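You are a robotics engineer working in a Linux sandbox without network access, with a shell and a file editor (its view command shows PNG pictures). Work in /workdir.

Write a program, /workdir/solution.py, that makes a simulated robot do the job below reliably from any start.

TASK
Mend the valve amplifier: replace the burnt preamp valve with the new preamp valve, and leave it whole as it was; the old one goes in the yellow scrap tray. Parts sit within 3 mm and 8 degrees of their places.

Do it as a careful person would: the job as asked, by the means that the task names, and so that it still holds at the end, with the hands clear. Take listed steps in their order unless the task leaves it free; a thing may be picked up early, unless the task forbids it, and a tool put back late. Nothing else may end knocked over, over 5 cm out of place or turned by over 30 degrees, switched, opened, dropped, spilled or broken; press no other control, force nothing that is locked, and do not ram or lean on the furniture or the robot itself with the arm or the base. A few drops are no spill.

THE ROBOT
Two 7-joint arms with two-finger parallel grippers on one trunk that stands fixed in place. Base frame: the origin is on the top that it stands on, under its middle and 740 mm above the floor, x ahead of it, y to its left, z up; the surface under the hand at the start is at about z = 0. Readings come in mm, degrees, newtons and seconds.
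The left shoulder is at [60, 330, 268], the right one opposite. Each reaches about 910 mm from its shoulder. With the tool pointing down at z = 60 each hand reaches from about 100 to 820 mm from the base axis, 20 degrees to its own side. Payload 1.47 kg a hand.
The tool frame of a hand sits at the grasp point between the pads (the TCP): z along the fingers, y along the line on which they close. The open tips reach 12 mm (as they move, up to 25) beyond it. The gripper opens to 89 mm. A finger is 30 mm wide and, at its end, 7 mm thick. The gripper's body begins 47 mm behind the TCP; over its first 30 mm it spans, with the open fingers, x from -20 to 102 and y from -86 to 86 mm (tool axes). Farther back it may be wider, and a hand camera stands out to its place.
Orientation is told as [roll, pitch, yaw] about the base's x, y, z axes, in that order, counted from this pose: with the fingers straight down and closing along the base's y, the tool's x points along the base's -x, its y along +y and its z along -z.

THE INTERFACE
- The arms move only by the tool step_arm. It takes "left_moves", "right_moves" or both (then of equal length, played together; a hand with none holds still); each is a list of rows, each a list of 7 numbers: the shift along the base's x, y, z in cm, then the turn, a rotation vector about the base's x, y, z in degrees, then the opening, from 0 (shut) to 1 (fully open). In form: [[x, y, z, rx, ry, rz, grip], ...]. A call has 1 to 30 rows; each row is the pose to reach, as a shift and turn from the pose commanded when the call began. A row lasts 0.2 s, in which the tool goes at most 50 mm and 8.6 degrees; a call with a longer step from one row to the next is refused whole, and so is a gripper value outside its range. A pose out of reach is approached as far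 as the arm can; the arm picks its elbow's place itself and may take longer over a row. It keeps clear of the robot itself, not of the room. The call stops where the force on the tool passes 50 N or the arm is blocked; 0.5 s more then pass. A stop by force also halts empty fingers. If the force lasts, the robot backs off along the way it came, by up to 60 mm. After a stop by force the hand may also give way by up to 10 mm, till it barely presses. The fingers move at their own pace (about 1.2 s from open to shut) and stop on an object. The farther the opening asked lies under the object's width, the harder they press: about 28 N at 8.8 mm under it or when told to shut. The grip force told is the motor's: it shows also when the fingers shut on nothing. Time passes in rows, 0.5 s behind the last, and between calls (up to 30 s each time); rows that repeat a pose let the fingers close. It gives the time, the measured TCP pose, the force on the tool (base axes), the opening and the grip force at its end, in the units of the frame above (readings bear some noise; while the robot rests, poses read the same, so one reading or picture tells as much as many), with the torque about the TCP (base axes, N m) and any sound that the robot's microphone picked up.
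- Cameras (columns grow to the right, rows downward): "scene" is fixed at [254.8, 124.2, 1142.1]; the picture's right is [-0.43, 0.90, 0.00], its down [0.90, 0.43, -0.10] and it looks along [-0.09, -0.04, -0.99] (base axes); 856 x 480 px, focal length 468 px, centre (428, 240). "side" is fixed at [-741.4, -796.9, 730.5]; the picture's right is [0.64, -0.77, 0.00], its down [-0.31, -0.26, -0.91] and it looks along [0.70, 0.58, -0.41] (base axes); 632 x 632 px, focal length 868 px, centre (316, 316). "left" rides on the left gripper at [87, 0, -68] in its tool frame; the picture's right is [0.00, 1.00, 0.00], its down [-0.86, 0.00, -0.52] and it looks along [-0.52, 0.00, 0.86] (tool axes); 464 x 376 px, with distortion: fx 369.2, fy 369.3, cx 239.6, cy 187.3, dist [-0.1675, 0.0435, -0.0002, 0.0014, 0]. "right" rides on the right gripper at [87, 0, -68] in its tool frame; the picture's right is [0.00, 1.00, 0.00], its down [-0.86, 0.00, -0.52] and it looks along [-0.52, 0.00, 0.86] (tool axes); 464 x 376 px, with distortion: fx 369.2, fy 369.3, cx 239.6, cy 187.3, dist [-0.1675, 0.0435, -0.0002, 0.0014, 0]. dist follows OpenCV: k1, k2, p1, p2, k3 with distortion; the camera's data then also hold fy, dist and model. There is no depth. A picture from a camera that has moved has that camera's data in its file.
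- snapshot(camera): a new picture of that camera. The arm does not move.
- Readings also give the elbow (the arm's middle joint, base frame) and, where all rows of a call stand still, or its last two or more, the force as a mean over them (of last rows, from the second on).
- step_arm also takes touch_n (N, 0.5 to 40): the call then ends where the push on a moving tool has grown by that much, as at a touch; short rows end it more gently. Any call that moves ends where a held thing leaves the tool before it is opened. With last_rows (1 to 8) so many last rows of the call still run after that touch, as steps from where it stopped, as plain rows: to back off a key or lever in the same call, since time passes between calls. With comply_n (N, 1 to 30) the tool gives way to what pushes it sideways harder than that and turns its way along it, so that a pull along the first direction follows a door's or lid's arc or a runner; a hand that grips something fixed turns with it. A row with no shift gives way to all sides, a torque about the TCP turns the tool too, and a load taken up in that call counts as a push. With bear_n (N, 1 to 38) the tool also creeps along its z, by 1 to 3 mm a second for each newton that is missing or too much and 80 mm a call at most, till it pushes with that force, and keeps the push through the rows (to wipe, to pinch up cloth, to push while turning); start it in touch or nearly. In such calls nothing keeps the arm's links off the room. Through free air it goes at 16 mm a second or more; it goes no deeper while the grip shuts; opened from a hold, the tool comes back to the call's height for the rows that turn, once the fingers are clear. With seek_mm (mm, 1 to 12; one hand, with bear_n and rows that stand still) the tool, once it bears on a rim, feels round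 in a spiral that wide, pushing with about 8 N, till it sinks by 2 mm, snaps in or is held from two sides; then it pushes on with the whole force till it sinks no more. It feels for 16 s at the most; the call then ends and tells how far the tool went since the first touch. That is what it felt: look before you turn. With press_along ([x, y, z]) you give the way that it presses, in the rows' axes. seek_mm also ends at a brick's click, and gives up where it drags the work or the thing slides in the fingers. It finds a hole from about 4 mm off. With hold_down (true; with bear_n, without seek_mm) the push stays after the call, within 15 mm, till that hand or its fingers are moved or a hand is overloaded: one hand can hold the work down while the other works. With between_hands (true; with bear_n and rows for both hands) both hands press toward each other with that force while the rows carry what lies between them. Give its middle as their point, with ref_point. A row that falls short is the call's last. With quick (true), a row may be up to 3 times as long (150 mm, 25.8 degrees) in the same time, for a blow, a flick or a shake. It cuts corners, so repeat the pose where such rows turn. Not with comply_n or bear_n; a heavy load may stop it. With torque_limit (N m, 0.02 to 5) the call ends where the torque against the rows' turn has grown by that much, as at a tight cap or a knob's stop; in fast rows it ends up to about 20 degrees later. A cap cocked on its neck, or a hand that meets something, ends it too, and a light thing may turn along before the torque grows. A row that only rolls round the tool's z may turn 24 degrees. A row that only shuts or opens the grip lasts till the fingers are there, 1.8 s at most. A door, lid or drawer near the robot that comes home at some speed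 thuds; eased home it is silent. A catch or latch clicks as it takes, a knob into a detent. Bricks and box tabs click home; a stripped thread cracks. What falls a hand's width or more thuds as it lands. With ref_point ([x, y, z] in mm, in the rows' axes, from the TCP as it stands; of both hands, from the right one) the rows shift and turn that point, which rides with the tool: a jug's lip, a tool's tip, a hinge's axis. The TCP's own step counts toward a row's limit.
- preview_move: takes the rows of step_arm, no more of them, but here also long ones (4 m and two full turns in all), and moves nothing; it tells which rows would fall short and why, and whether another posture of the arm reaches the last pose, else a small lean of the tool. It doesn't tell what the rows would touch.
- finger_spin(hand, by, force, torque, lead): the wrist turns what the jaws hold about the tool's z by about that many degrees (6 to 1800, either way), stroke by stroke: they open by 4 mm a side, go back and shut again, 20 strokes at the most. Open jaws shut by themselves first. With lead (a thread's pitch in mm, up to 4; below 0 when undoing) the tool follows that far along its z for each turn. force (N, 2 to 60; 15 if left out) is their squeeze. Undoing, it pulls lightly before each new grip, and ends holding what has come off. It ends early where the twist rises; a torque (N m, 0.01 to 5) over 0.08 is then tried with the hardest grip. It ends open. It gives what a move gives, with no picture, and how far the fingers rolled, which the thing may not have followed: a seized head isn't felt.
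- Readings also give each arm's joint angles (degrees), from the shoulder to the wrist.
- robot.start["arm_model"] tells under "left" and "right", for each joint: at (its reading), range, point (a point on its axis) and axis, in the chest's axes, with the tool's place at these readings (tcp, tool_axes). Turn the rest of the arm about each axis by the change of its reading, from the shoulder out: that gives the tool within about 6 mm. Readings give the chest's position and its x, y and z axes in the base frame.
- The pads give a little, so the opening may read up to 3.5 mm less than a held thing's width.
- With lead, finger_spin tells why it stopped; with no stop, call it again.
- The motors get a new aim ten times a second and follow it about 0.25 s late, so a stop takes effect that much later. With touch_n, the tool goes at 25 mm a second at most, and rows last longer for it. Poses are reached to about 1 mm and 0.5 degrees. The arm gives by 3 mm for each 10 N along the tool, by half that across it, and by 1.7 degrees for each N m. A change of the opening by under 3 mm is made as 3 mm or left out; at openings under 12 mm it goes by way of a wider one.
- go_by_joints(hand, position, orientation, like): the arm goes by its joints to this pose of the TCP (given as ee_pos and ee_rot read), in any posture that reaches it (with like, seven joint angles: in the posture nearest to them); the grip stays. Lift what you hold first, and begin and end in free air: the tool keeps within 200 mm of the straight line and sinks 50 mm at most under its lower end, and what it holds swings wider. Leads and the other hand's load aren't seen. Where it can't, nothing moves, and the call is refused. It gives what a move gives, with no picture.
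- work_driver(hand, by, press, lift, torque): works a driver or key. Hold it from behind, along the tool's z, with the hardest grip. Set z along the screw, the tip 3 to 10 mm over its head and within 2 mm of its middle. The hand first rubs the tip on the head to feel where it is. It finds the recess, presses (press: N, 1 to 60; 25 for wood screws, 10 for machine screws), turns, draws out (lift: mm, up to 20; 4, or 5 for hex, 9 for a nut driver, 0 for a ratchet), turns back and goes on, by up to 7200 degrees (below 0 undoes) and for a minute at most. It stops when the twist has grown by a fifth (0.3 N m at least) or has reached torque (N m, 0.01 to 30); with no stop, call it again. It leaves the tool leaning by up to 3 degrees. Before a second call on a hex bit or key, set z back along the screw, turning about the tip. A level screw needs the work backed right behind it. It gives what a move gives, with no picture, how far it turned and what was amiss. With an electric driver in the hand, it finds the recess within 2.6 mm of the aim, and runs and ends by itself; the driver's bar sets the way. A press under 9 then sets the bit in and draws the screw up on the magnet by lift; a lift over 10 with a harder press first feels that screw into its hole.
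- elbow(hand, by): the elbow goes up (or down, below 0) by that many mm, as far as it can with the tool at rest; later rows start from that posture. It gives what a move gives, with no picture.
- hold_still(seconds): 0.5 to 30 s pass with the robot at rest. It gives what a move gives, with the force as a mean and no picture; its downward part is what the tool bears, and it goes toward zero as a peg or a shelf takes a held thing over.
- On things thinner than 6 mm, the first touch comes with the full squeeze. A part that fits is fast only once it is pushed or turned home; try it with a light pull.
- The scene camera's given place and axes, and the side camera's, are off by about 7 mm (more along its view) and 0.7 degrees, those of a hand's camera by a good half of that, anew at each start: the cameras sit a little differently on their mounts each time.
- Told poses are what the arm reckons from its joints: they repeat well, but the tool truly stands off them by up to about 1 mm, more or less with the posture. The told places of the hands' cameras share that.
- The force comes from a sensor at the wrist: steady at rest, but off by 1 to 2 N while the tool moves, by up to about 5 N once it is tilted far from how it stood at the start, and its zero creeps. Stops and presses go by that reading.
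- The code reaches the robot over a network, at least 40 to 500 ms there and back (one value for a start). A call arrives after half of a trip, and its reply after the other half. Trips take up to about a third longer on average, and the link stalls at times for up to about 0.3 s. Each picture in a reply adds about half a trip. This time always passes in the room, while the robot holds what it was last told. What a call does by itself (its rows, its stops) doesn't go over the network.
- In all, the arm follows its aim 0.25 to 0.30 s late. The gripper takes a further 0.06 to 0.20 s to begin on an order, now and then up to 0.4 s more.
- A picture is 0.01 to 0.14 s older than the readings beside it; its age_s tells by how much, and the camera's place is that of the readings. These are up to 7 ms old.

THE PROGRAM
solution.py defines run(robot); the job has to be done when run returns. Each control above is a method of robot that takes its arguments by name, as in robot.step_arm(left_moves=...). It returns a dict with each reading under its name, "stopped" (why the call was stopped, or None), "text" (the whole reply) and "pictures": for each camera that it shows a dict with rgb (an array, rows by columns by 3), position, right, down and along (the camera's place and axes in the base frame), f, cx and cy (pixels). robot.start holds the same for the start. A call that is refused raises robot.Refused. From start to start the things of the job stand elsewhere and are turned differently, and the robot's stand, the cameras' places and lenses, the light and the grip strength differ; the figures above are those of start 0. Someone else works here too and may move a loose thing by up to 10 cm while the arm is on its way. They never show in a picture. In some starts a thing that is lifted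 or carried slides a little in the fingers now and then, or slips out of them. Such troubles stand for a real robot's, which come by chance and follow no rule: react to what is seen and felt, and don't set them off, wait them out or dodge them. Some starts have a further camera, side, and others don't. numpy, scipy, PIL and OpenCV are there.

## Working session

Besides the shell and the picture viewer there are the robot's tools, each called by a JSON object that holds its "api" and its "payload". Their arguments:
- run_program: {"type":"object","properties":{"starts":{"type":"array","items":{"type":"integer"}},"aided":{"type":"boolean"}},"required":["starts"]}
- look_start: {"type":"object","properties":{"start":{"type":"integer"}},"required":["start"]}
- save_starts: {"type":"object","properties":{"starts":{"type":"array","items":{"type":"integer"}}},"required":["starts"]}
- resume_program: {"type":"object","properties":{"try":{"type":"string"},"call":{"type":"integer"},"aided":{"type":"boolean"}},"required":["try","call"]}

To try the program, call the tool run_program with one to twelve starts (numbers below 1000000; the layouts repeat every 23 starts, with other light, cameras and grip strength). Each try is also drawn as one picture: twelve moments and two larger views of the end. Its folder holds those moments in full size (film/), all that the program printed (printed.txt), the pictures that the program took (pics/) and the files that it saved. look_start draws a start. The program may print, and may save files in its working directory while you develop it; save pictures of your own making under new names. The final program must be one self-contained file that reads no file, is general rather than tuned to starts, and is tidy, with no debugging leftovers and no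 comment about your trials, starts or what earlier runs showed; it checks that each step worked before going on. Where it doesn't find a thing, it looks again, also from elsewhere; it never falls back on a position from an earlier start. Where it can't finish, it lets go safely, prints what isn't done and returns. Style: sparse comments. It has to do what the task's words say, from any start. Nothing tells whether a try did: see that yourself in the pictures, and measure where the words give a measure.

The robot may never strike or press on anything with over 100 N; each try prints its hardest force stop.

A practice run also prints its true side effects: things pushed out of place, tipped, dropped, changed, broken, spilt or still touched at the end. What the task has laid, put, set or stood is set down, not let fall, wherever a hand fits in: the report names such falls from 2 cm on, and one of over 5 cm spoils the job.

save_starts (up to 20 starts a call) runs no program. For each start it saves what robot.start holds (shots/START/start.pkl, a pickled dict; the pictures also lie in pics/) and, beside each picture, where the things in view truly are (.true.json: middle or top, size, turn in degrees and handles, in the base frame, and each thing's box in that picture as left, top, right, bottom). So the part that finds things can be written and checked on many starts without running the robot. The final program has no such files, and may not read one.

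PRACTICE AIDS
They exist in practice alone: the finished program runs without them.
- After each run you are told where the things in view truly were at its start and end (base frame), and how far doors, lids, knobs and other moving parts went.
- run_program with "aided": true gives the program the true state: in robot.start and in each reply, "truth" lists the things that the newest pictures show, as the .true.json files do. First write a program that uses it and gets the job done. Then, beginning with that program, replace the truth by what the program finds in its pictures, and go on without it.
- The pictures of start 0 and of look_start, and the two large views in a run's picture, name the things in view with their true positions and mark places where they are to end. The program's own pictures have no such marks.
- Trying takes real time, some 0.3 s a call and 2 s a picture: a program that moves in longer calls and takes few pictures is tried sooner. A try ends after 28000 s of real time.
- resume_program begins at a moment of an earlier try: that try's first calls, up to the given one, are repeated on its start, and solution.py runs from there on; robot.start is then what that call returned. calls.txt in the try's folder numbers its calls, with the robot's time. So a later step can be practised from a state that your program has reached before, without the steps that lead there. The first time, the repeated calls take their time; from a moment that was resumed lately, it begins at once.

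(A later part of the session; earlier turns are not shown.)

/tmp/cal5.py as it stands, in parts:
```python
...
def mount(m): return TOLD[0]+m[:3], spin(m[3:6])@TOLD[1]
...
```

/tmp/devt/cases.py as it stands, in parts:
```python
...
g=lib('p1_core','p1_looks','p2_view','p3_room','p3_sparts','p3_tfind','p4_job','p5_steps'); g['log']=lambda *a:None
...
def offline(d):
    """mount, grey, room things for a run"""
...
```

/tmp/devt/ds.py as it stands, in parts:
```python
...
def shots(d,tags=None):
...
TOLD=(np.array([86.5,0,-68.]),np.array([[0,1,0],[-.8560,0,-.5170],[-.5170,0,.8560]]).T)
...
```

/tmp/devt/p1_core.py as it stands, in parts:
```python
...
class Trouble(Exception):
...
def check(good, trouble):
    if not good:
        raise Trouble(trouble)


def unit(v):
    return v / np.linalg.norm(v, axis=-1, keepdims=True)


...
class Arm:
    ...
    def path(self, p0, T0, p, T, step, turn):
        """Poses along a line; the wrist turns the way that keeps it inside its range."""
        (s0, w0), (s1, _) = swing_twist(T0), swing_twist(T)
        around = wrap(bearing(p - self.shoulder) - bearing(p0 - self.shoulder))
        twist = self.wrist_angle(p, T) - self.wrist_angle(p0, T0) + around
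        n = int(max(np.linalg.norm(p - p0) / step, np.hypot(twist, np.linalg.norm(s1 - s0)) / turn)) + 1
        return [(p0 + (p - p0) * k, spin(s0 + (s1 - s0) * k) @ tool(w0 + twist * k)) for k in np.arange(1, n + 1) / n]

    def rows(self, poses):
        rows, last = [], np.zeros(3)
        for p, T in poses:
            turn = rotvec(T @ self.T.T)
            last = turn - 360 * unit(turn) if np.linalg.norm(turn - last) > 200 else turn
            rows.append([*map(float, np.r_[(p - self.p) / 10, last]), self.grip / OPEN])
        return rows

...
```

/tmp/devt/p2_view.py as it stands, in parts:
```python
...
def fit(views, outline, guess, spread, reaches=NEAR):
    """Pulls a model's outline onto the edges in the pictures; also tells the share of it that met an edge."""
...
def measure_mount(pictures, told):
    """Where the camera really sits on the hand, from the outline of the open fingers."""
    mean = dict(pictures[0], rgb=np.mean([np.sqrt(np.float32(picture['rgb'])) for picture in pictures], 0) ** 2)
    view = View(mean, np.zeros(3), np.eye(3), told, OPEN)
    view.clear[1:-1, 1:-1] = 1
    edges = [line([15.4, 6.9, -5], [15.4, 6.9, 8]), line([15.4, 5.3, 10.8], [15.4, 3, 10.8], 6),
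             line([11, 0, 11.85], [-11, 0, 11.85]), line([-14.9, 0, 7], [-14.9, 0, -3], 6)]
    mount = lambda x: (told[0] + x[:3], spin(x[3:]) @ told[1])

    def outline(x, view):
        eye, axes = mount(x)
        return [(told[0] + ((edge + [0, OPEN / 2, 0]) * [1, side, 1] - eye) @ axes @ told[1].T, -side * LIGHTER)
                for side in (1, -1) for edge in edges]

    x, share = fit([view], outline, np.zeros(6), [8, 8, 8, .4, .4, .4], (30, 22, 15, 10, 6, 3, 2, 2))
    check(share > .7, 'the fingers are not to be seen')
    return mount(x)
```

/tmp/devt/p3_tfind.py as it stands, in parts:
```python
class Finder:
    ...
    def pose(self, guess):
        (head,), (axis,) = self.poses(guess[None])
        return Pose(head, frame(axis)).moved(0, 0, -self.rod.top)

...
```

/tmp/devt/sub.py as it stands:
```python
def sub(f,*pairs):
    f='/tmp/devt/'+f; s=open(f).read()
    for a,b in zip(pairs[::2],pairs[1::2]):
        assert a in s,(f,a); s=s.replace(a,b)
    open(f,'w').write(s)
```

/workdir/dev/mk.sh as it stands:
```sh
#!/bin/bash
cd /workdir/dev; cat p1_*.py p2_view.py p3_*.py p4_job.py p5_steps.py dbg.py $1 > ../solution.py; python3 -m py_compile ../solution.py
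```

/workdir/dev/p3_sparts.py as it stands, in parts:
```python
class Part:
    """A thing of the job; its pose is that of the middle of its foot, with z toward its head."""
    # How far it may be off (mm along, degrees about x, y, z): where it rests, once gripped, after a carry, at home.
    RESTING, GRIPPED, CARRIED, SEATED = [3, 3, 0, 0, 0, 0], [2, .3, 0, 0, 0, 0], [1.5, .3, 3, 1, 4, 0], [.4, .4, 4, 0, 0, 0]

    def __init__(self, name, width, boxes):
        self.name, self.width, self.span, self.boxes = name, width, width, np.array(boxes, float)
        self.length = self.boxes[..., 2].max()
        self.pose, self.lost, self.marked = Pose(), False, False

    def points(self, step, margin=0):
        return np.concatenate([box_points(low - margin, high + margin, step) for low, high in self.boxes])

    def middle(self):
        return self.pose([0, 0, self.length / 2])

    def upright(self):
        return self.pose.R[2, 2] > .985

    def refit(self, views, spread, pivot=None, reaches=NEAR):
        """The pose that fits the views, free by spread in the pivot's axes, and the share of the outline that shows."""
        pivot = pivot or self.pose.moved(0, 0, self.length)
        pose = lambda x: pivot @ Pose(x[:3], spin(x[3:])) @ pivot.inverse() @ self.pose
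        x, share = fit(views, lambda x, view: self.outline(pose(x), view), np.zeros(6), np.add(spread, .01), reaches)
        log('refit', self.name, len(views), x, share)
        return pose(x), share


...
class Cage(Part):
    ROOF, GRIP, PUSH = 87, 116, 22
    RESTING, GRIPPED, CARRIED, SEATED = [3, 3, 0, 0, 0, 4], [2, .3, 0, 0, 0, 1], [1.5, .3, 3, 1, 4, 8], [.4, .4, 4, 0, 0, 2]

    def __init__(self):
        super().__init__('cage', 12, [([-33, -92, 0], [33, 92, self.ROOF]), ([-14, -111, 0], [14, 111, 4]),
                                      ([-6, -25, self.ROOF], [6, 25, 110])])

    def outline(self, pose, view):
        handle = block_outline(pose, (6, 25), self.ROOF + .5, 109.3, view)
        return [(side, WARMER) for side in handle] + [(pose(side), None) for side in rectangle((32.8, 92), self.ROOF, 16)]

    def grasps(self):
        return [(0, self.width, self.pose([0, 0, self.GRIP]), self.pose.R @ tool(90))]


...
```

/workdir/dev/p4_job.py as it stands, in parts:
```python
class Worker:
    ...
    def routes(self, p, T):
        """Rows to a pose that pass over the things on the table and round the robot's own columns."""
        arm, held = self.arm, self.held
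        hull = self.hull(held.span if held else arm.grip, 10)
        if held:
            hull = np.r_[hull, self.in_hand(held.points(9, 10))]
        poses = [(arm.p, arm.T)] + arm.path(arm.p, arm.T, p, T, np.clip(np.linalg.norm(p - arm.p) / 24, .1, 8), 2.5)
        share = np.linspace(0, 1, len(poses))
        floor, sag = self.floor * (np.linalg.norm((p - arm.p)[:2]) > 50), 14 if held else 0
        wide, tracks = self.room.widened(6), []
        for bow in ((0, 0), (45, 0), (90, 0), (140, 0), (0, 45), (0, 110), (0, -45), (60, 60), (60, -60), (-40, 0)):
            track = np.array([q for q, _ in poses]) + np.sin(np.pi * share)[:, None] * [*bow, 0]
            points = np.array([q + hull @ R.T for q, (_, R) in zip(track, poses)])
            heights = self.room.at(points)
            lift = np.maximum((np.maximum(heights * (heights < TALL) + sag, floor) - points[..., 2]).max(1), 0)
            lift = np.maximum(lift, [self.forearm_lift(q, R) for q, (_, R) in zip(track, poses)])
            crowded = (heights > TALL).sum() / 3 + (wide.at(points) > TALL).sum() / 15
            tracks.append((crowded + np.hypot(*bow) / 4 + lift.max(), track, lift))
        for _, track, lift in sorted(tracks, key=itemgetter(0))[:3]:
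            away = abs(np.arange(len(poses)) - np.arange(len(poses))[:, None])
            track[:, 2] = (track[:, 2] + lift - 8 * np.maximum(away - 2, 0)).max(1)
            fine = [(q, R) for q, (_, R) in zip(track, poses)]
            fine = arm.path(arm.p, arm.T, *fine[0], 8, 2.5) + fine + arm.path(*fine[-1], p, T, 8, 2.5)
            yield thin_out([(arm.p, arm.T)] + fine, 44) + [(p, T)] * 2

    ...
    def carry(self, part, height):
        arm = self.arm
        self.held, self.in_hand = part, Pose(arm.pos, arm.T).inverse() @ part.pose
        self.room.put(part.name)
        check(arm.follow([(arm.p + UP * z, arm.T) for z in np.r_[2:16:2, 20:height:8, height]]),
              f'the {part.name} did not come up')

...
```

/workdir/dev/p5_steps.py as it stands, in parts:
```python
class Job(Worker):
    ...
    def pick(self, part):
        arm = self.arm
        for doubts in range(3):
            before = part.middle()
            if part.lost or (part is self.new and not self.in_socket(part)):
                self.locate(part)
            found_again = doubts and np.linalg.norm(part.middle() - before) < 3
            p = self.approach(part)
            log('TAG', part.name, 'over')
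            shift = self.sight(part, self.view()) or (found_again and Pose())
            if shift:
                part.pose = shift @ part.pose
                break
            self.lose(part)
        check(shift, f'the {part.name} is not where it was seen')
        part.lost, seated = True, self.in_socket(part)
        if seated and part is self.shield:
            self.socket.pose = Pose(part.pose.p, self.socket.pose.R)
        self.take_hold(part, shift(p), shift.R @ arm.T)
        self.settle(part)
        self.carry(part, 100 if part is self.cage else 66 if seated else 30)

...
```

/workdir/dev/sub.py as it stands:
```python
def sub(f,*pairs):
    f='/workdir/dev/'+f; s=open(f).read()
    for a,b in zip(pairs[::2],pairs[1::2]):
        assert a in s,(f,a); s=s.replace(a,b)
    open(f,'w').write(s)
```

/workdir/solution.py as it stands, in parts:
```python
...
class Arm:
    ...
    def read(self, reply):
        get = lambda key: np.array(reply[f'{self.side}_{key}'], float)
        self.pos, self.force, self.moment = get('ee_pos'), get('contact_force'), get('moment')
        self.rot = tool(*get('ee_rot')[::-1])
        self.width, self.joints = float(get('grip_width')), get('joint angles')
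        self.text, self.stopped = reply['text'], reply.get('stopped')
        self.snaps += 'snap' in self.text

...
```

```bash
cd /workdir/dev; mkdir -p old/d; cp p*.py old/d/; cat > /tmp/ed.py <<'E'
import sys; sys.path.insert(0,'/workdir/dev')
from sub import sub
sub('p1_core.py',"""            last = turn - 360 * unit(turn) if np.linalg.norm(turn - last) > 200 else turn
""","""            same = turn + np.array([[0], [-360], [360]]) * unit(turn + 1e-9)
            last = same[np.linalg.norm(same - last, axis=1).argmin()]
""")
sub('p4_job.py',"""        floor, sag = self.floor * (np.linalg.norm((p - arm.p)[:2]) > 50), 14 if held else 0
""","""        floor, sag = (held.FLOOR, 14) if held else (self.floor, 0)
        floor *= np.linalg.norm((p - arm.p)[:2]) > 50
""")
sub('p3_sparts.py',"""    # How far it may be off""","""    FLOOR = 65
    # How far it may be off""",
"ROOF, GRIP, PUSH = 87, 116, 22","ROOF, GRIP, PUSH, FLOOR = 87, 116, 22, 15")
sub('p5_steps.py',"self.carry(part, 100 if part is self.cage else 66 if seated else 30)","self.carry(part, 66 if seated else 100 if part is self.cage and part.pose.p[2] > 30 else 26)")
E
python3 /tmp/ed.py; cat sub.py
python3 - <<'E'
import sys; sys.path.insert(0,'/workdir/dev')
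from cases import *
for d in ['029_start3','029_start4','031_start202','030_start3']:
    p=[p for p in shots(d) if p['tag']=='survey'][0]
    T=g['tool'](*np.array(p['rot'])[::-1])
    print(d,(T.T@(np.array(p['pic']['position'])-p['pos'])).round(1),(T.T@g['camera_axes'](p['pic'])).round(3).tolist(),p['w'],p['pic']['rgb'].shape)
    try: offline(d)
    except Exception as e: print('fail',e)
E
```

```text
def sub(f,*pairs):
    f='/workdir/dev/'+f; s=open(f).read()
    for a,b in zip(pairs[::2],pairs[1::2]):
        assert a in s,(f,a); s=s.replace(a,b)
    open(f,'w').write(s)
029_start3 [ 86.4  -0.7 -68.1] [[0.001, -0.856, -0.517], [1.0, 0.0, 0.002], [-0.002, -0.517, 0.856]] 88.8 (376, 464, 3)
fail the fingers are not to be seen
029_start4 [ 87.2   0.3 -67.9] [[0.0, -0.856, -0.517], [1.0, -0.0, 0.001], [-0.001, -0.517, 0.856]] 88.9 (376, 464, 3)
031_start202 [ 87.2   0.8 -67.9] [[-0.002, -0.854, -0.52], [1.0, -0.002, -0.001], [-0.0, -0.52, 0.854]] 88.8 (376, 464, 3)
030_start3 [ 86.4  -0.8 -68.3] [[0.001, -0.856, -0.516], [1.0, -0.0, 0.001], [-0.001, -0.516, 0.856]] 88.8 (376, 464, 3)
fail the fingers are not to be seen
```

```bash
cd /workdir/dev; cat > t_mount.py <<'E'
from cases import *
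globals().update({k:v for k,v in g.items() if k!='log'})
shares=[]
orig=g['fit']
def spy(*a,**k):
    r=orig(*a,**k); shares.append(r); return r
g['fit']=spy
rng=np.random.default_rng(0)
seen=set()
for d in sorted(x.split('/')[-1] for x in glob.glob('/workdir/runs/0[123]*')):
    if not os.path.exists(f'/workdir/runs/{d}/pics.pkl'): continue
    n=d.split('start')[1]
    if n in seen: continue
    S=shots(d,['survey'])[:3]
    if len(S)<3: continue
    seen.add(n)
    out=[]
    for k in range(5):
        told=(TOLD[0]+rng.normal(size=3)*.6*(k>0),TOLD[1])
        try: g['measure_mount']([p['pic'] for p in S],told)
        except g['Trouble']: pass
        out.append(round(shares[-1][1],2))
    print(d,out,shares[-1][0].round(1),flush=True)
E
OMP_NUM_THREADS=1 timeout 550 python3 t_mount.py
```

```text
010_start18 [np.float64(1.0), np.float64(1.0), np.float64(1.0), np.float64(1.0), np.float64(1.0)] [-4.2  3.6  2.6 -0.3  0.  -0.2]
010_start5 [np.float64(1.0), np.float64(1.0), np.float64(1.0), np.float64(1.0), np.float64(1.0)] [ 3.8 -0.7 -5.7  0.  -0.  -0. ]
012_start0 [np.float64(1.0), np.float64(0.98), np.float64(1.0), np.float64(1.0), np.float64(1.0)] [ 1.4 -1.5  1.1  0.3  0.1 -0.2]
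012_start4 [np.float64(1.0), np.float64(1.0), np.float64(1.0), np.float64(1.0), np.float64(1.0)] [-1.8  0.4  0.4  0.1  0.  -0.2]
013_start11 [np.float64(1.0), np.float64(1.0), np.float64(1.0), np.float64(1.0), np.float64(1.0)] [-5.3 -1.5  3.6 -0.3  0.   0.4]
013_start12 [np.float64(0.98), np.float64(0.98), np.float64(0.98), np.float64(0.98), np.float64(0.98)] [-4.2  3.1  7.1 -0.2 -0.   0. ]
013_start2 [np.float64(1.0), np.float64(1.0), np.float64(1.0), np.float64(1.0), np.float64(1.0)] [ 2.4  0.1 -6.3 -0.1 -0.1  0.2]
013_start23 [np.float64(1.0), np.float64(1.0), np.float64(1.0), np.float64(1.0), np.float64(1.0)] [-5.9 -4.5  5.8 -0.1 -0.  -0.1]
013_start6 [np.float64(1.0), np.float64(1.0), np.float64(1.0), np.float64(1.0), np.float64(1.0)] [-3.   0.   5.1 -0.4  0.   0.2]
013_start8 [np.float64(1.0), np.float64(1.0), np.float64(1.0), np.float64(1.0), np.float64(1.0)] [-3.1 -1.1  4.2 -0.1  0.  -0.3]
013_start9 [np.float64(1.0), np.float64(1.0), np.float64(1.0), np.float64(1.0), np.float64(1.0)] [-4.1 -0.5  4.4 -0.4  0.1  0.3]
014_start30 [np.float64(1.0), np.float64(1.0), np.float64(1.0), np.float64(1.0), np.float64(1.0)] [-0.6  1.7 -2.9 -0.1 -0.   0. ]
014_start33 [np.float64(1.0), np.float64(1.0), np.float64(1.0), np.float64(1.0), np.float64(1.0)] [-1.4  3.8  2.8 -0.2  0.   0.1]
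014_start37 [np.float64(1.0), np.float64(1.0), np.float64(1.0), np.float64(1.0), np.float64(1.0)] [-5.   0.3  3.1 -0.2 -0.1 -0.1]
014_start38 [np.float64(1.0), np.float64(1.0), np.float64(1.0), np.float64(1.0), np.float64(1.0)] [ 0.3 -3.5  3.5 -0.1 -0.  -0.1]
014_start40 [np.float64(0.98), np.float64(0.98), np.float64(0.98), np.float64(0.98), np.float64(0.98)] [-1.9  3.9  7.6  0.2  0.2 -0.2]
014_start41 [np.float64(1.0), np.float64(1.0), np.float64(1.0), np.float64(1.0), np.float64(1.0)] [-4.8  2.8 -1.2  0.1  0.  -0.2]
014_start42 [np.float64(1.0), np.float64(1.0), np.float64(1.0), np.float64(1.0), np.float64(1.0)] [ 0.7  0.6  0.4 -0.1  0.  -0. ]
014_start43 [np.float64(0.98), np.float64(1.0), np.float64(0.98), np.float64(0.98), np.float64(1.0)] [ 0.5  1.8 -0.9 -0.  -0.1 -0.1]
014_start44 [np.float64(1.0), np.float64(1.0), np.float64(1.0), np.float64(1.0), np.float64(1.0)] [-3.5 -1.  -4.3 -0.  -0.1  0.1]
014_start45 [np.float64(1.0), np.float64(1.0), np.float64(1.0), np.float64(1.0), np.float64(1.0)] [-8.2  2.2  2.8 -0.   0.  -0.1]
014_start51 [np.float64(1.0), np.float64(1.0), np.float64(1.0), np.float64(1.0), np.float64(0.98)] [-2.1  2.1  5.1  0.   0.   0.1]
015_start1 [np.float64(1.0), np.float64(1.0), np.float64(1.0), np.float64(1.0), np.float64(1.0)] [ 0.9  3.3 -5.2 -0.1  0.  -0.1]
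016_start19 [np.float64(1.0), np.float64(1.0), np.float64(1.0), np.float64(1.0), np.float64(1.0)] [-2.9 -1.2  1.4 -0.2 -0.   0.1]
019_start60 [np.float64(1.0), np.float64(1.0), np.float64(1.0), np.float64(1.0), np.float64(1.0)] [-3.9 -4.9 -2.4  0.3  0.  -0.2]
019_start61 [np.float64(1.0), np.float64(1.0), np.float64(1.0), np.float64(1.0), np.float64(1.0)] [-1.3 -1.3  0.7 -0.1  0.1  0. ]
019_start62 [np.float64(1.0), np.float64(1.0), np.float64(1.0), np.float64(1.0), np.float64(1.0)] [-0.4 -6.1  3.2  0.1  0.  -0.3]
019_start63 [np.float64(0.97), np.float64(0.97), np.float64(0.97), np.float64(0.97), np.float64(0.97)] [-0.1  0.6  7.4  0.   0.  -0.3]
019_start64 [np.float64(1.0), np.float64(1.0), np.float64(1.0), np.float64(1.0), np.float64(1.0)] [-3.5  0.9  3.4  0.  -0.1 -0.2]
019_start65 [np.float64(1.0), np.float64(1.0), np.float64(1.0), np.float64(1.0), np.float64(1.0)] [-2.1 -0.1  2.2 -0.2  0.1 -0.2]
019_start66 [np.float64(1.0), np.float64(1.0), np.float64(1.0), np.float64(1.0), np.float64(1.0)] [-1.5 -1.  -0.5 -0.3 -0.   0.1]
019_start67 [np.float64(1.0), np.float64(1.0), np.float64(1.0), np.float64(1.0), np.float64(1.0)] [ 3.7 -1.3 -3.1 -0.   0.  -0.2]
023_start26 [np.float64(1.0), np.float64(1.0), np.float64(1.0), np.float64(1.0), np.float64(1.0)] [ 6.2  1.1 -4.3  0.   0.1 -0.2]
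023_start27 [np.float64(0.98), np.float64(0.98), np.float64(0.98), np.float64(0.98), np.float64(0.98)] [ 5.8 -6.3 -0.2  0.   0.1 -0.2]
023_start28 [np.float64(0.97), np.float64(0.97), np.float64(0.97), np.float64(0.97), np.float64(0.97)] [ 2.1  2.8  6.8  0.1  0.1 -0.2]
023_start29 [np.float64(1.0), np.float64(1.0), np.float64(1.0), np.float64(1.0), np.float64(1.0)] [-4.4  0.4  9.1 -0.1  0.1  0.1]
023_start31 [np.float64(1.0), np.float64(1.0), np.float64(1.0), np.float64(1.0), np.float64(1.0)] [-1.9  3.   0.3 -0.4  0.  -0.1]
026_start46 [np.float64(0.98), np.float64(0.98), np.float64(0.98), np.float64(0.98), np.float64(0.98)] [-3.7  3.4  7.8 -0.1 -0.  -0.1]
026_start47 [np.float64(1.0), np.float64(1.0), np.float64(1.0), np.float64(1.0), np.float64(1.0)] [-2.3  2.5  0.2  0.   0.  -0.1]
026_start48 [np.float64(1.0), np.float64(1.0), np.float64(1.0), np.float64(1.0), np.float64(1.0)] [-0.9  1.7  1.9 -0.2 -0.  -0. ]
026_start49 [np.float64(1.0), np.float64(1.0), np.float64(1.0), np.float64(1.0), np.float64(1.0)] [-5.9  0.9  6.3 -0.2 -0.1  0.1]
026_start53 [np.float64(1.0), np.float64(1.0), np.float64(1.0), np.float64(1.0), np.float64(1.0)] [-5.5  2.   1.8  0.2 -0.  -0.1]
026_start54 [np.float64(1.0), np.float64(1.0), np.float64(1.0), np.float64(1.0), np.float64(1.0)] [ 5.5 -2.5 -2.1 -0.3  0.   0.4]
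027_start78 [np.float64(1.0), np.float64(1.0), np.float64(1.0), np.float64(1.0), np.float64(1.0)] [-0.9  1.8  1.6 -0.  -0.  -0. ]
027_start79 [np.float64(1.0), np.float64(1.0), np.float64(1.0), np.float64(1.0), np.float64(1.0)] [-2.9  1.4  5.5  0.1  0.1 -0.2]
027_start80 [np.float64(1.0), np.float64(1.0), np.float64(1.0), np.float64(1.0), np.float64(1.0)] [ 1.3 -1.5  0.8 -0.2  0.1  0.2]
027_start81 [np.float64(0.98), np.float64(0.98), np.float64(0.98), np.float64(0.98), np.float64(0.98)] [-1.2  1.2  6.6 -0.1  0.  -0.1]
027_start82 [np.float64(1.0), np.float64(1.0), np.float64(1.0), np.float64(1.0), np.float64(1.0)] [ 0.2 -1.5  0.2  0.   0.1 -0.2]
027_start83 [np.float64(1.0), np.float64(1.0), np.float64(1.0), np.float64(1.0), np.float64(1.0)] [-4.  -1.8 -1.4 -0.1 -0.   0.2]
028_start84 [np.float64(1.0), np.float64(1.0), np.float64(1.0), np.float64(1.0), np.float64(1.0)] [ 5.5 -2.9 -6.3  0.   0.1 -0.1]
028_start85 [np.float64(1.0), np.float64(1.0), np.float64(1.0), np.float64(1.0), np.float64(1.0)] [ 1.5  6.6 -1.9 -0.  -0.1 -0.2]
028_start86 [np.float64(0.98), np.float64(0.98), np.float64(0.98), np.float64(0.98), np.float64(0.98)] [ 6.6  1.8 -3.8 -0.2  0.1  0.1]
028_start89 [np.float64(1.0), np.float64(1.0), np.float64(1.0), np.float64(1.0), np.float64(1.0)] [-8.2 -1.8 11.5  0.   0.1 -0.2]
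028_start90 [np.float64(1.0), np.float64(1.0), np.float64(1.0), np.float64(1.0), np.float64(1.0)] [-0.3  1.1 -1.7 -0.1 -0.  -0.2]
028_start91 [np.float64(0.98), np.float64(0.98), np.float64(0.98), np.float64(0.98), np.float64(0.98)] [ 3.9 -3.7  1.9  0.2  0.  -0.1]
029_start3 [np.float64(0.31), np.float64(0.37), np.float64(0.56), np.float64(0.31), np.float64(0.3)] [ 8.7  0.  -2.  -0.   0.1  0. ]
029_start7 [np.float64(1.0), np.float64(1.0), np.float64(1.0), np.float64(1.0), np.float64(1.0)] [-0.7 -1.1 -0.2 -0.1 -0.  -0. ]
031_start200 [np.float64(1.0), np.float64(1.0), np.float64(1.0), np.float64(1.0), np.float64(1.0)] [ 1.4 -1.5 -2.8  0.1 -0.1 -0.3]
031_start201 [np.float64(1.0), np.float64(1.0), np.float64(1.0), np.float64(1.0), np.float64(1.0)] [-4.5 -1.4 -1.9  0.1 -0.  -0.4]
031_start202 [np.float64(1.0), np.float64(1.0), np.float64(1.0), np.float64(1.0), np.float64(1.0)] [-0.5 -2.7 -0.1 -0.  -0.  -0.1]
031_start203 [np.float64(1.0), np.float64(1.0), np.float64(1.0), np.float64(1.0), np.float64(1.0)] [-8.5  2.4  8.5 -0.2 -0.  -0.2]
031_start204 [np.float64(1.0), np.float64(1.0), np.float64(1.0), np.float64(1.0), np.float64(1.0)] [ 0.1  0.4  0.3 -0.2 -0.   0.1]
031_start205 [np.float64(1.0), np.float64(1.0), np.float64(1.0), np.float64(1.0), np.float64(1.0)] [-2.  -0.5  3.1  0.1  0.  -0.2]
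031_start206 [np.float64(1.0), np.float64(1.0), np.float64(1.0), np.float64(1.0), np.float64(1.0)] [-0.7  1.6  2.5 -0.2  0.   0.1]
031_start207 [np.float64(1.0), np.float64(1.0), np.float64(1.0), np.float64(1.0), np.float64(1.0)] [ 1.9  3.2  1.9  0.   0.1 -0.2]
031_start208 [np.float64(1.0), np.float64(1.0), np.float64(1.0), np.float64(1.0), np.float64(1.0)] [-3.8  2.8  5.6  0.  -0.  -0. ]
031_start209 [np.float64(0.98), np.float64(0.98), np.float64(0.98), np.float64(0.98), np.float64(0.98)] [ 3.5 -1.4  1.6  0.2  0.1 -0.4]
031_start210 [np.float64(1.0), np.float64(1.0), np.float64(1.0), np.float64(1.0), np.float64(1.0)] [ 4.8 -0.1 -3.7 -0.2  0.1  0.1]
031_start212 [np.float64(1.0), np.float64(1.0), np.float64(1.0), np.float64(1.0), np.float64(1.0)] [ 4.4  0.6 -4.2  0.   0.  -0.2]
```

```bash
cd /workdir/dev; cat > /tmp/ed.py <<'E'
import sys; sys.path.insert(0,'/workdir/dev')
from sub import sub
sub('p2_view.py',"""    x, share = fit([view], outline, np.zeros(6), [8, 8, 8, .4, .4, .4], (30, 22, 15, 10, 6, 3, 2, 2))
    check(share > .7, 'the fingers are not to be seen')
    return mount(x)
""","""    for shift in [(0, 0, 0), *product((7, -7), repeat=3), *product((13, -13), repeat=3)]:
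        x, share = fit([view], outline, [*shift, 0, 0, 0], [8, 8, 8, .4, .4, .4], (30, 22, 15, 10, 6, 3, 2, 2))
        if share > .8:
            return mount(x)
    raise Trouble('the fingers are not to be seen')
""")
E
python3 /tmp/ed.py; cat > /tmp/t.py <<'E'
import sys; sys.path.insert(0,'/workdir/dev')
from cases import *
shares=[]
orig=g['fit']
def spy(*a,**k):
    r=orig(*a,**k); shares.append(r); return r
g['fit']=spy
rng=np.random.default_rng(0)
for d in ['029_start3','031_start203','028_start89','031_start200','023_start27']:
    S=shots(d,['survey'])[:3]
    for k in range(8):
        shares.clear(); e=rng.normal(size=3)*4*(k>0)
        try: m=g['measure_mount']([p['pic'] for p in S],(TOLD[0]+e,TOLD[1])); print(d,e.round(1),len(shares),round(shares[-1][1],2),(m[0]-TOLD[0]).round(1),shares[-1][0][3:].round(2))
        except g['Trouble']: print(d,e.round(1),'fail')
E
OMP_NUM_THREADS=1 python3 /tmp/t.py
```

```text
029_start3 [ 0. -0.  0.] 2 0.95 [-0.4  5.2  8.6] [-0.18  0.15  0.08]
029_start3 [ 0.4 -2.1  1.4] 2 0.95 [-0.4  5.2  8.7] [-0.19  0.14  0.07]
029_start3 [ 5.2  3.8 -2.8] 1 0.95 [-0.5  5.2  8.6] [-0.19  0.18  0.07]
029_start3 [-5.1 -2.5  0.2] 2 0.95 [-0.4  5.1  8.6] [-0.2   0.15  0.05]
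029_start3 [-9.3 -0.9 -5. ] 2 0.95 [-0.5  5.2  8.6] [-0.19  0.18  0.07]
029_start3 [-2.9 -2.2 -1.3] 2 0.95 [-0.4  5.1  8.6] [-0.2   0.15  0.06]
029_start3 [ 1.6  4.2 -0.5] 1 0.95 [-0.5  5.2  8.6] [-0.19  0.19  0.07]
029_start3 [ 5.5 -2.7  1.4] 2 0.95 [-0.4  5.1  8.7] [-0.19  0.13  0.06]
031_start203 [ 0.  0. -0.] 1 1.0 [-8.8  2.6  8.2] [-0.15 -0.04 -0.17]
031_start203 [-3.7 -1.8  0.9] 1 1.0 [-8.8  2.6  8.1] [-0.16 -0.04 -0.18]
031_start203 [-4.  -0.8 -0.6] 1 1.0 [-8.8  2.6  8.1] [-0.16 -0.02 -0.18]
031_start203 [2.2 0.9 1.4] 1 1.0 [-8.8  2.6  8.2] [-0.15 -0.05 -0.17]
031_start203 [-2.6 -0.5  3.1] 1 1.0 [-8.8  2.6  8.2] [-0.15 -0.04 -0.17]
031_start203 [ 6.  -5.   6.1] 3 1.0 [-8.7  2.6  8.2] [-0.14 -0.06 -0.16]
031_start203 [5.4 3.1 1.1] 1 1.0 [-8.8  2.6  8.2] [-0.14 -0.05 -0.16]
031_start203 [-1.3  5.8  7.8] 1 1.0 [-8.8  2.6  8.2] [-0.13 -0.06 -0.15]
028_start89 [0. 0. 0.] 1 1.0 [-8.9 -1.6 11.9] [ 0.04  0.1  -0.18]
028_start89 [-4.8 -0.   2.6] 1 1.0 [-8.9 -1.6 11.9] [ 0.04  0.09 -0.17]
028_start89 [-5.2  1.6  1.7] 1 1.0 [-8.9 -1.6 11.9] [ 0.05  0.1  -0.17]
028_start89 [ 2.8 -4.7 -2.6] 2 1.0 [-8.8 -1.6 12. ] [ 0.04  0.06 -0.17]
028_start89 [-1.7 -4.7  7. ] 1 1.0 [-8.9 -1.7 11.9] [ 0.03  0.07 -0.19]
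028_start89 [-2.   1.3 -1. ] 1 1.0 [-8.9 -1.6 11.9] [ 0.04  0.09 -0.17]
028_start89 [6.3 5.3 2.5] 4 1.0 [-8.8 -1.7 12. ] [ 0.03  0.04 -0.18]
028_start89 [-8.8  0.2  2.7] 1 1.0 [-8.9 -1.6 11.9] [ 0.04  0.1  -0.18]
031_start200 [ 0. -0.  0.] 1 1.0 [ 2.  -1.5 -3.1] [ 0.09 -0.07 -0.26]
031_start200 [-5.3 -2.6  3.7] 1 1.0 [ 2.  -1.5 -3.1] [ 0.09 -0.07 -0.26]
031_start200 [0.2 8.  0.8] 1 1.0 [ 2.  -1.4 -3.1] [ 0.12 -0.07 -0.24]
031_start200 [-2.5 -1.5 -4.4] 1 1.0 [ 2.  -1.5 -3.1] [ 0.09 -0.06 -0.27]
031_start200 [-5.1  2.5  2.3] 1 1.0 [ 2.  -1.5 -3.1] [ 0.1  -0.07 -0.26]
031_start200 [ 5.2 -3.   6.8] 1 1.0 [ 2.1 -1.5 -3.1] [ 0.09 -0.11 -0.27]
031_start200 [-1.1  6.3 -1.7] 1 1.0 [ 2.  -1.4 -3.1] [ 0.12 -0.06 -0.24]
031_start200 [-2.9  1.   4.1] 1 1.0 [ 2.  -1.5 -3.1] [ 0.1  -0.08 -0.26]
023_start27 [ 0. -0. -0.] 1 0.98 [ 6.1 -5.9 -0.6] [ 0.05  0.06 -0.21]
023_start27 [-5.6  2.   4. ] 1 0.98 [ 6.  -5.9 -0.6] [ 0.05  0.06 -0.21]
023_start27 [-0.7 -4.3  3.5] 1 0.98 [ 6.1 -5.9 -0.6] [ 0.04  0.04 -0.22]
023_start27 [-5.1 -2.9  2.5] 1 0.98 [ 6.  -5.9 -0.6] [ 0.05  0.06 -0.21]
023_start27 [-9.   1.5 -2.3] 4 0.98 [ 6.1 -5.9 -0.6] [ 0.04  0.04 -0.22]
023_start27 [ 0.4 -0.3  0.8] 1 0.98 [ 6.1 -5.9 -0.6] [ 0.04  0.06 -0.22]
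023_start27 [ 2.8 -3.   5.7] 1 0.98 [ 6.1 -5.9 -0.6] [ 0.04  0.02 -0.22]
023_start27 [2.9 3.4 4.7] 1 0.98 [ 6.1 -5.8 -0.6] [ 0.05  0.04 -0.21]
```

```bash
cd /workdir/dev; OMP_NUM_THREADS=1 timeout 550 python3 cagesets.py
```

```text
020_start5 cage_far [287.0, 492.0, 55.0] -90.0 0 3
023_start26 cage_far [175.0, 509.0, 55.0] -75.0 0 3
024_start27 cage_far [135.0, 70.0, 116.0] -90.0 0 3
024_start27 cage_far [269.0, 519.0, 55.0] -91.0 0 3
024_start28 cage_far [288.0, 492.0, 55.0] -90.0 0 3
025_start42 cage_far [288.0, 485.0, 55.0] -90.0 0 3
025_start42 cage_far [262.0, 405.0, 55.0] -90.0 0 3
026_start46 cage_far [135.0, 20.0, 116.0] -90.0 0 3
026_start53 cage_far [288.0, 492.0, 55.0] -90.0 0 3
026_start54 cage_far [258.0, 390.0, 55.0] -90.0 0 3
027_start82 cage_far [254.0, 531.0, 55.0] -90.0 0 3
028_start84 cage_far [288.0, 493.0, 55.0] -89.0 0 3
028_start89 cage_far [254.0, 531.0, 55.0] -90.0 0 3
029_start0 cage_far [20.0, 207.0, 46.0] -173.0 141 3
029_start1 cage_far [44.0, 183.0, 55.0] -157.0 180 3
029_start2 cage_far [212.0, 122.0, 115.0] -89.0 1 3
029_start3 cage_far [144.0, 85.0, 115.0] -89.0 0 3
029_start4 cage_far [308.0, 232.0, 33.0] -88.0 90 3
029_start6 cage_far [166.0, 151.0, 139.0] -89.0 44 3
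029_start7 cage_far [200.0, 210.0, 110.0] -91.0 36 3
029_start8 cage_far [164.0, 204.0, 107.0] -93.0 48 3
029_start8 cage_far [162.0, 205.0, 106.0] -95.0 50 3
029_start8 cage_far [161.0, 205.0, 106.0] -96.0 51 3
029_start8 cage_far [161.0, 206.0, 106.0] -97.0 51 3
029_start8 cage_far [160.0, 206.0, 106.0] -98.0 52 3
029_start8 cage_far [159.0, 206.0, 105.0] -99.0 53 3
029_start8 cage_far [98.0, 213.0, 47.0] -172.0 142 3
030_start0 cage_far [233.0, 309.0, 55.0] -89.0 0 3
030_start0 cage_far [229.0, 309.0, 55.0] -89.0 0 3
030_start3 cage_far [218.0, 543.0, 33.0] -99.0 90 3
030_start8 cage_far [267.0, 408.0, 55.0] -89.0 0 3
031_start200 cage_far [135.0, 20.0, 116.0] -90.0 0 3
031_start200 cage_far [259.0, 383.0, 55.0] -90.0 0 3
031_start202 cage_far [290.0, 489.0, 55.0] -90.0 0 3
031_start202 cage_far [201.0, 487.0, 33.0] -89.0 90 3
031_start203 cage_far [135.0, 20.0, 115.0] -90.0 0 3
031_start203 cage_far [291.0, 489.0, 55.0] -90.0 0 3
031_start205 cage_far [291.0, 490.0, 55.0] -90.0 0 3
031_start209 cage_far [255.0, 532.0, 55.0] -90.0 0 3
031_start210 cage_far [256.0, 531.0, 55.0] -90.0 0 3
```

View /tmp/m1.png

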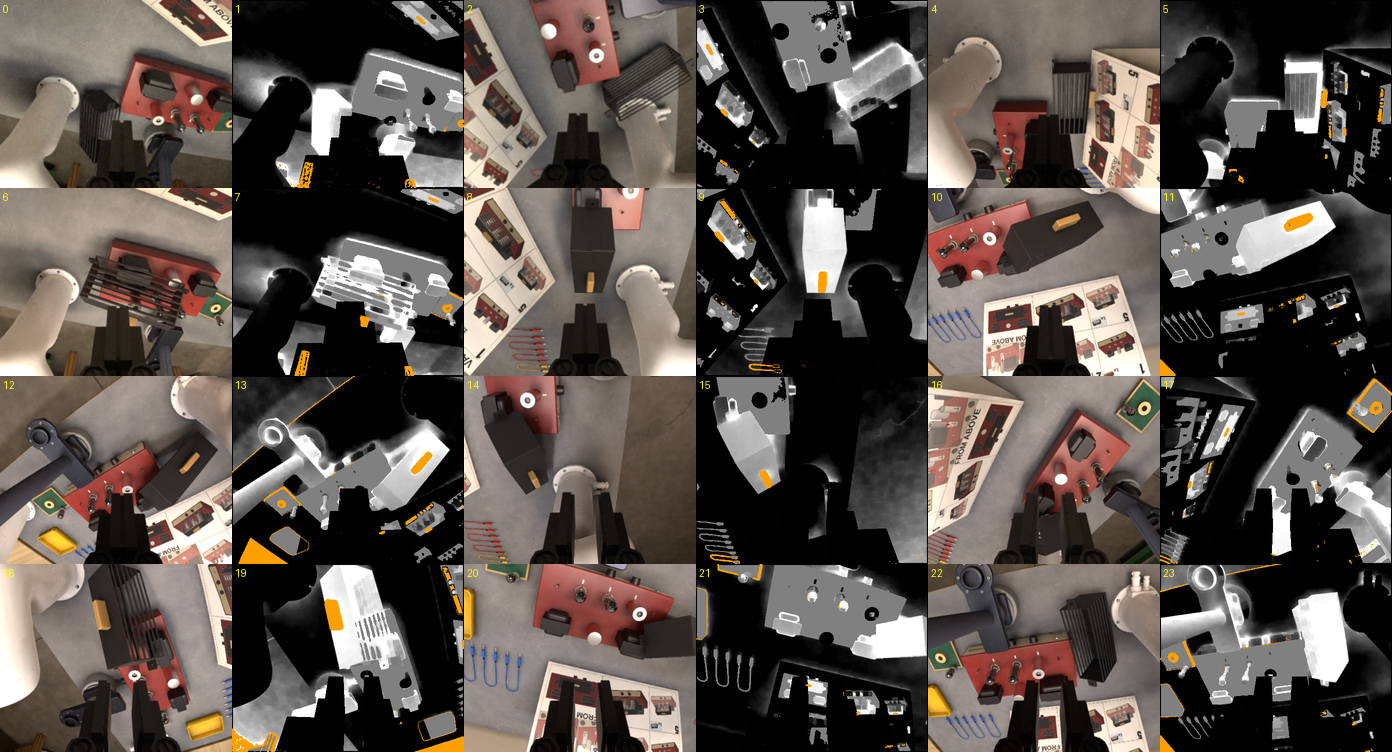

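```bash
cd /workdir/dev; ./mk.sh ""; python3 -c "import ast;ast.parse(open('/workdir/solution.py').read())"
```

```text
(no output)
```

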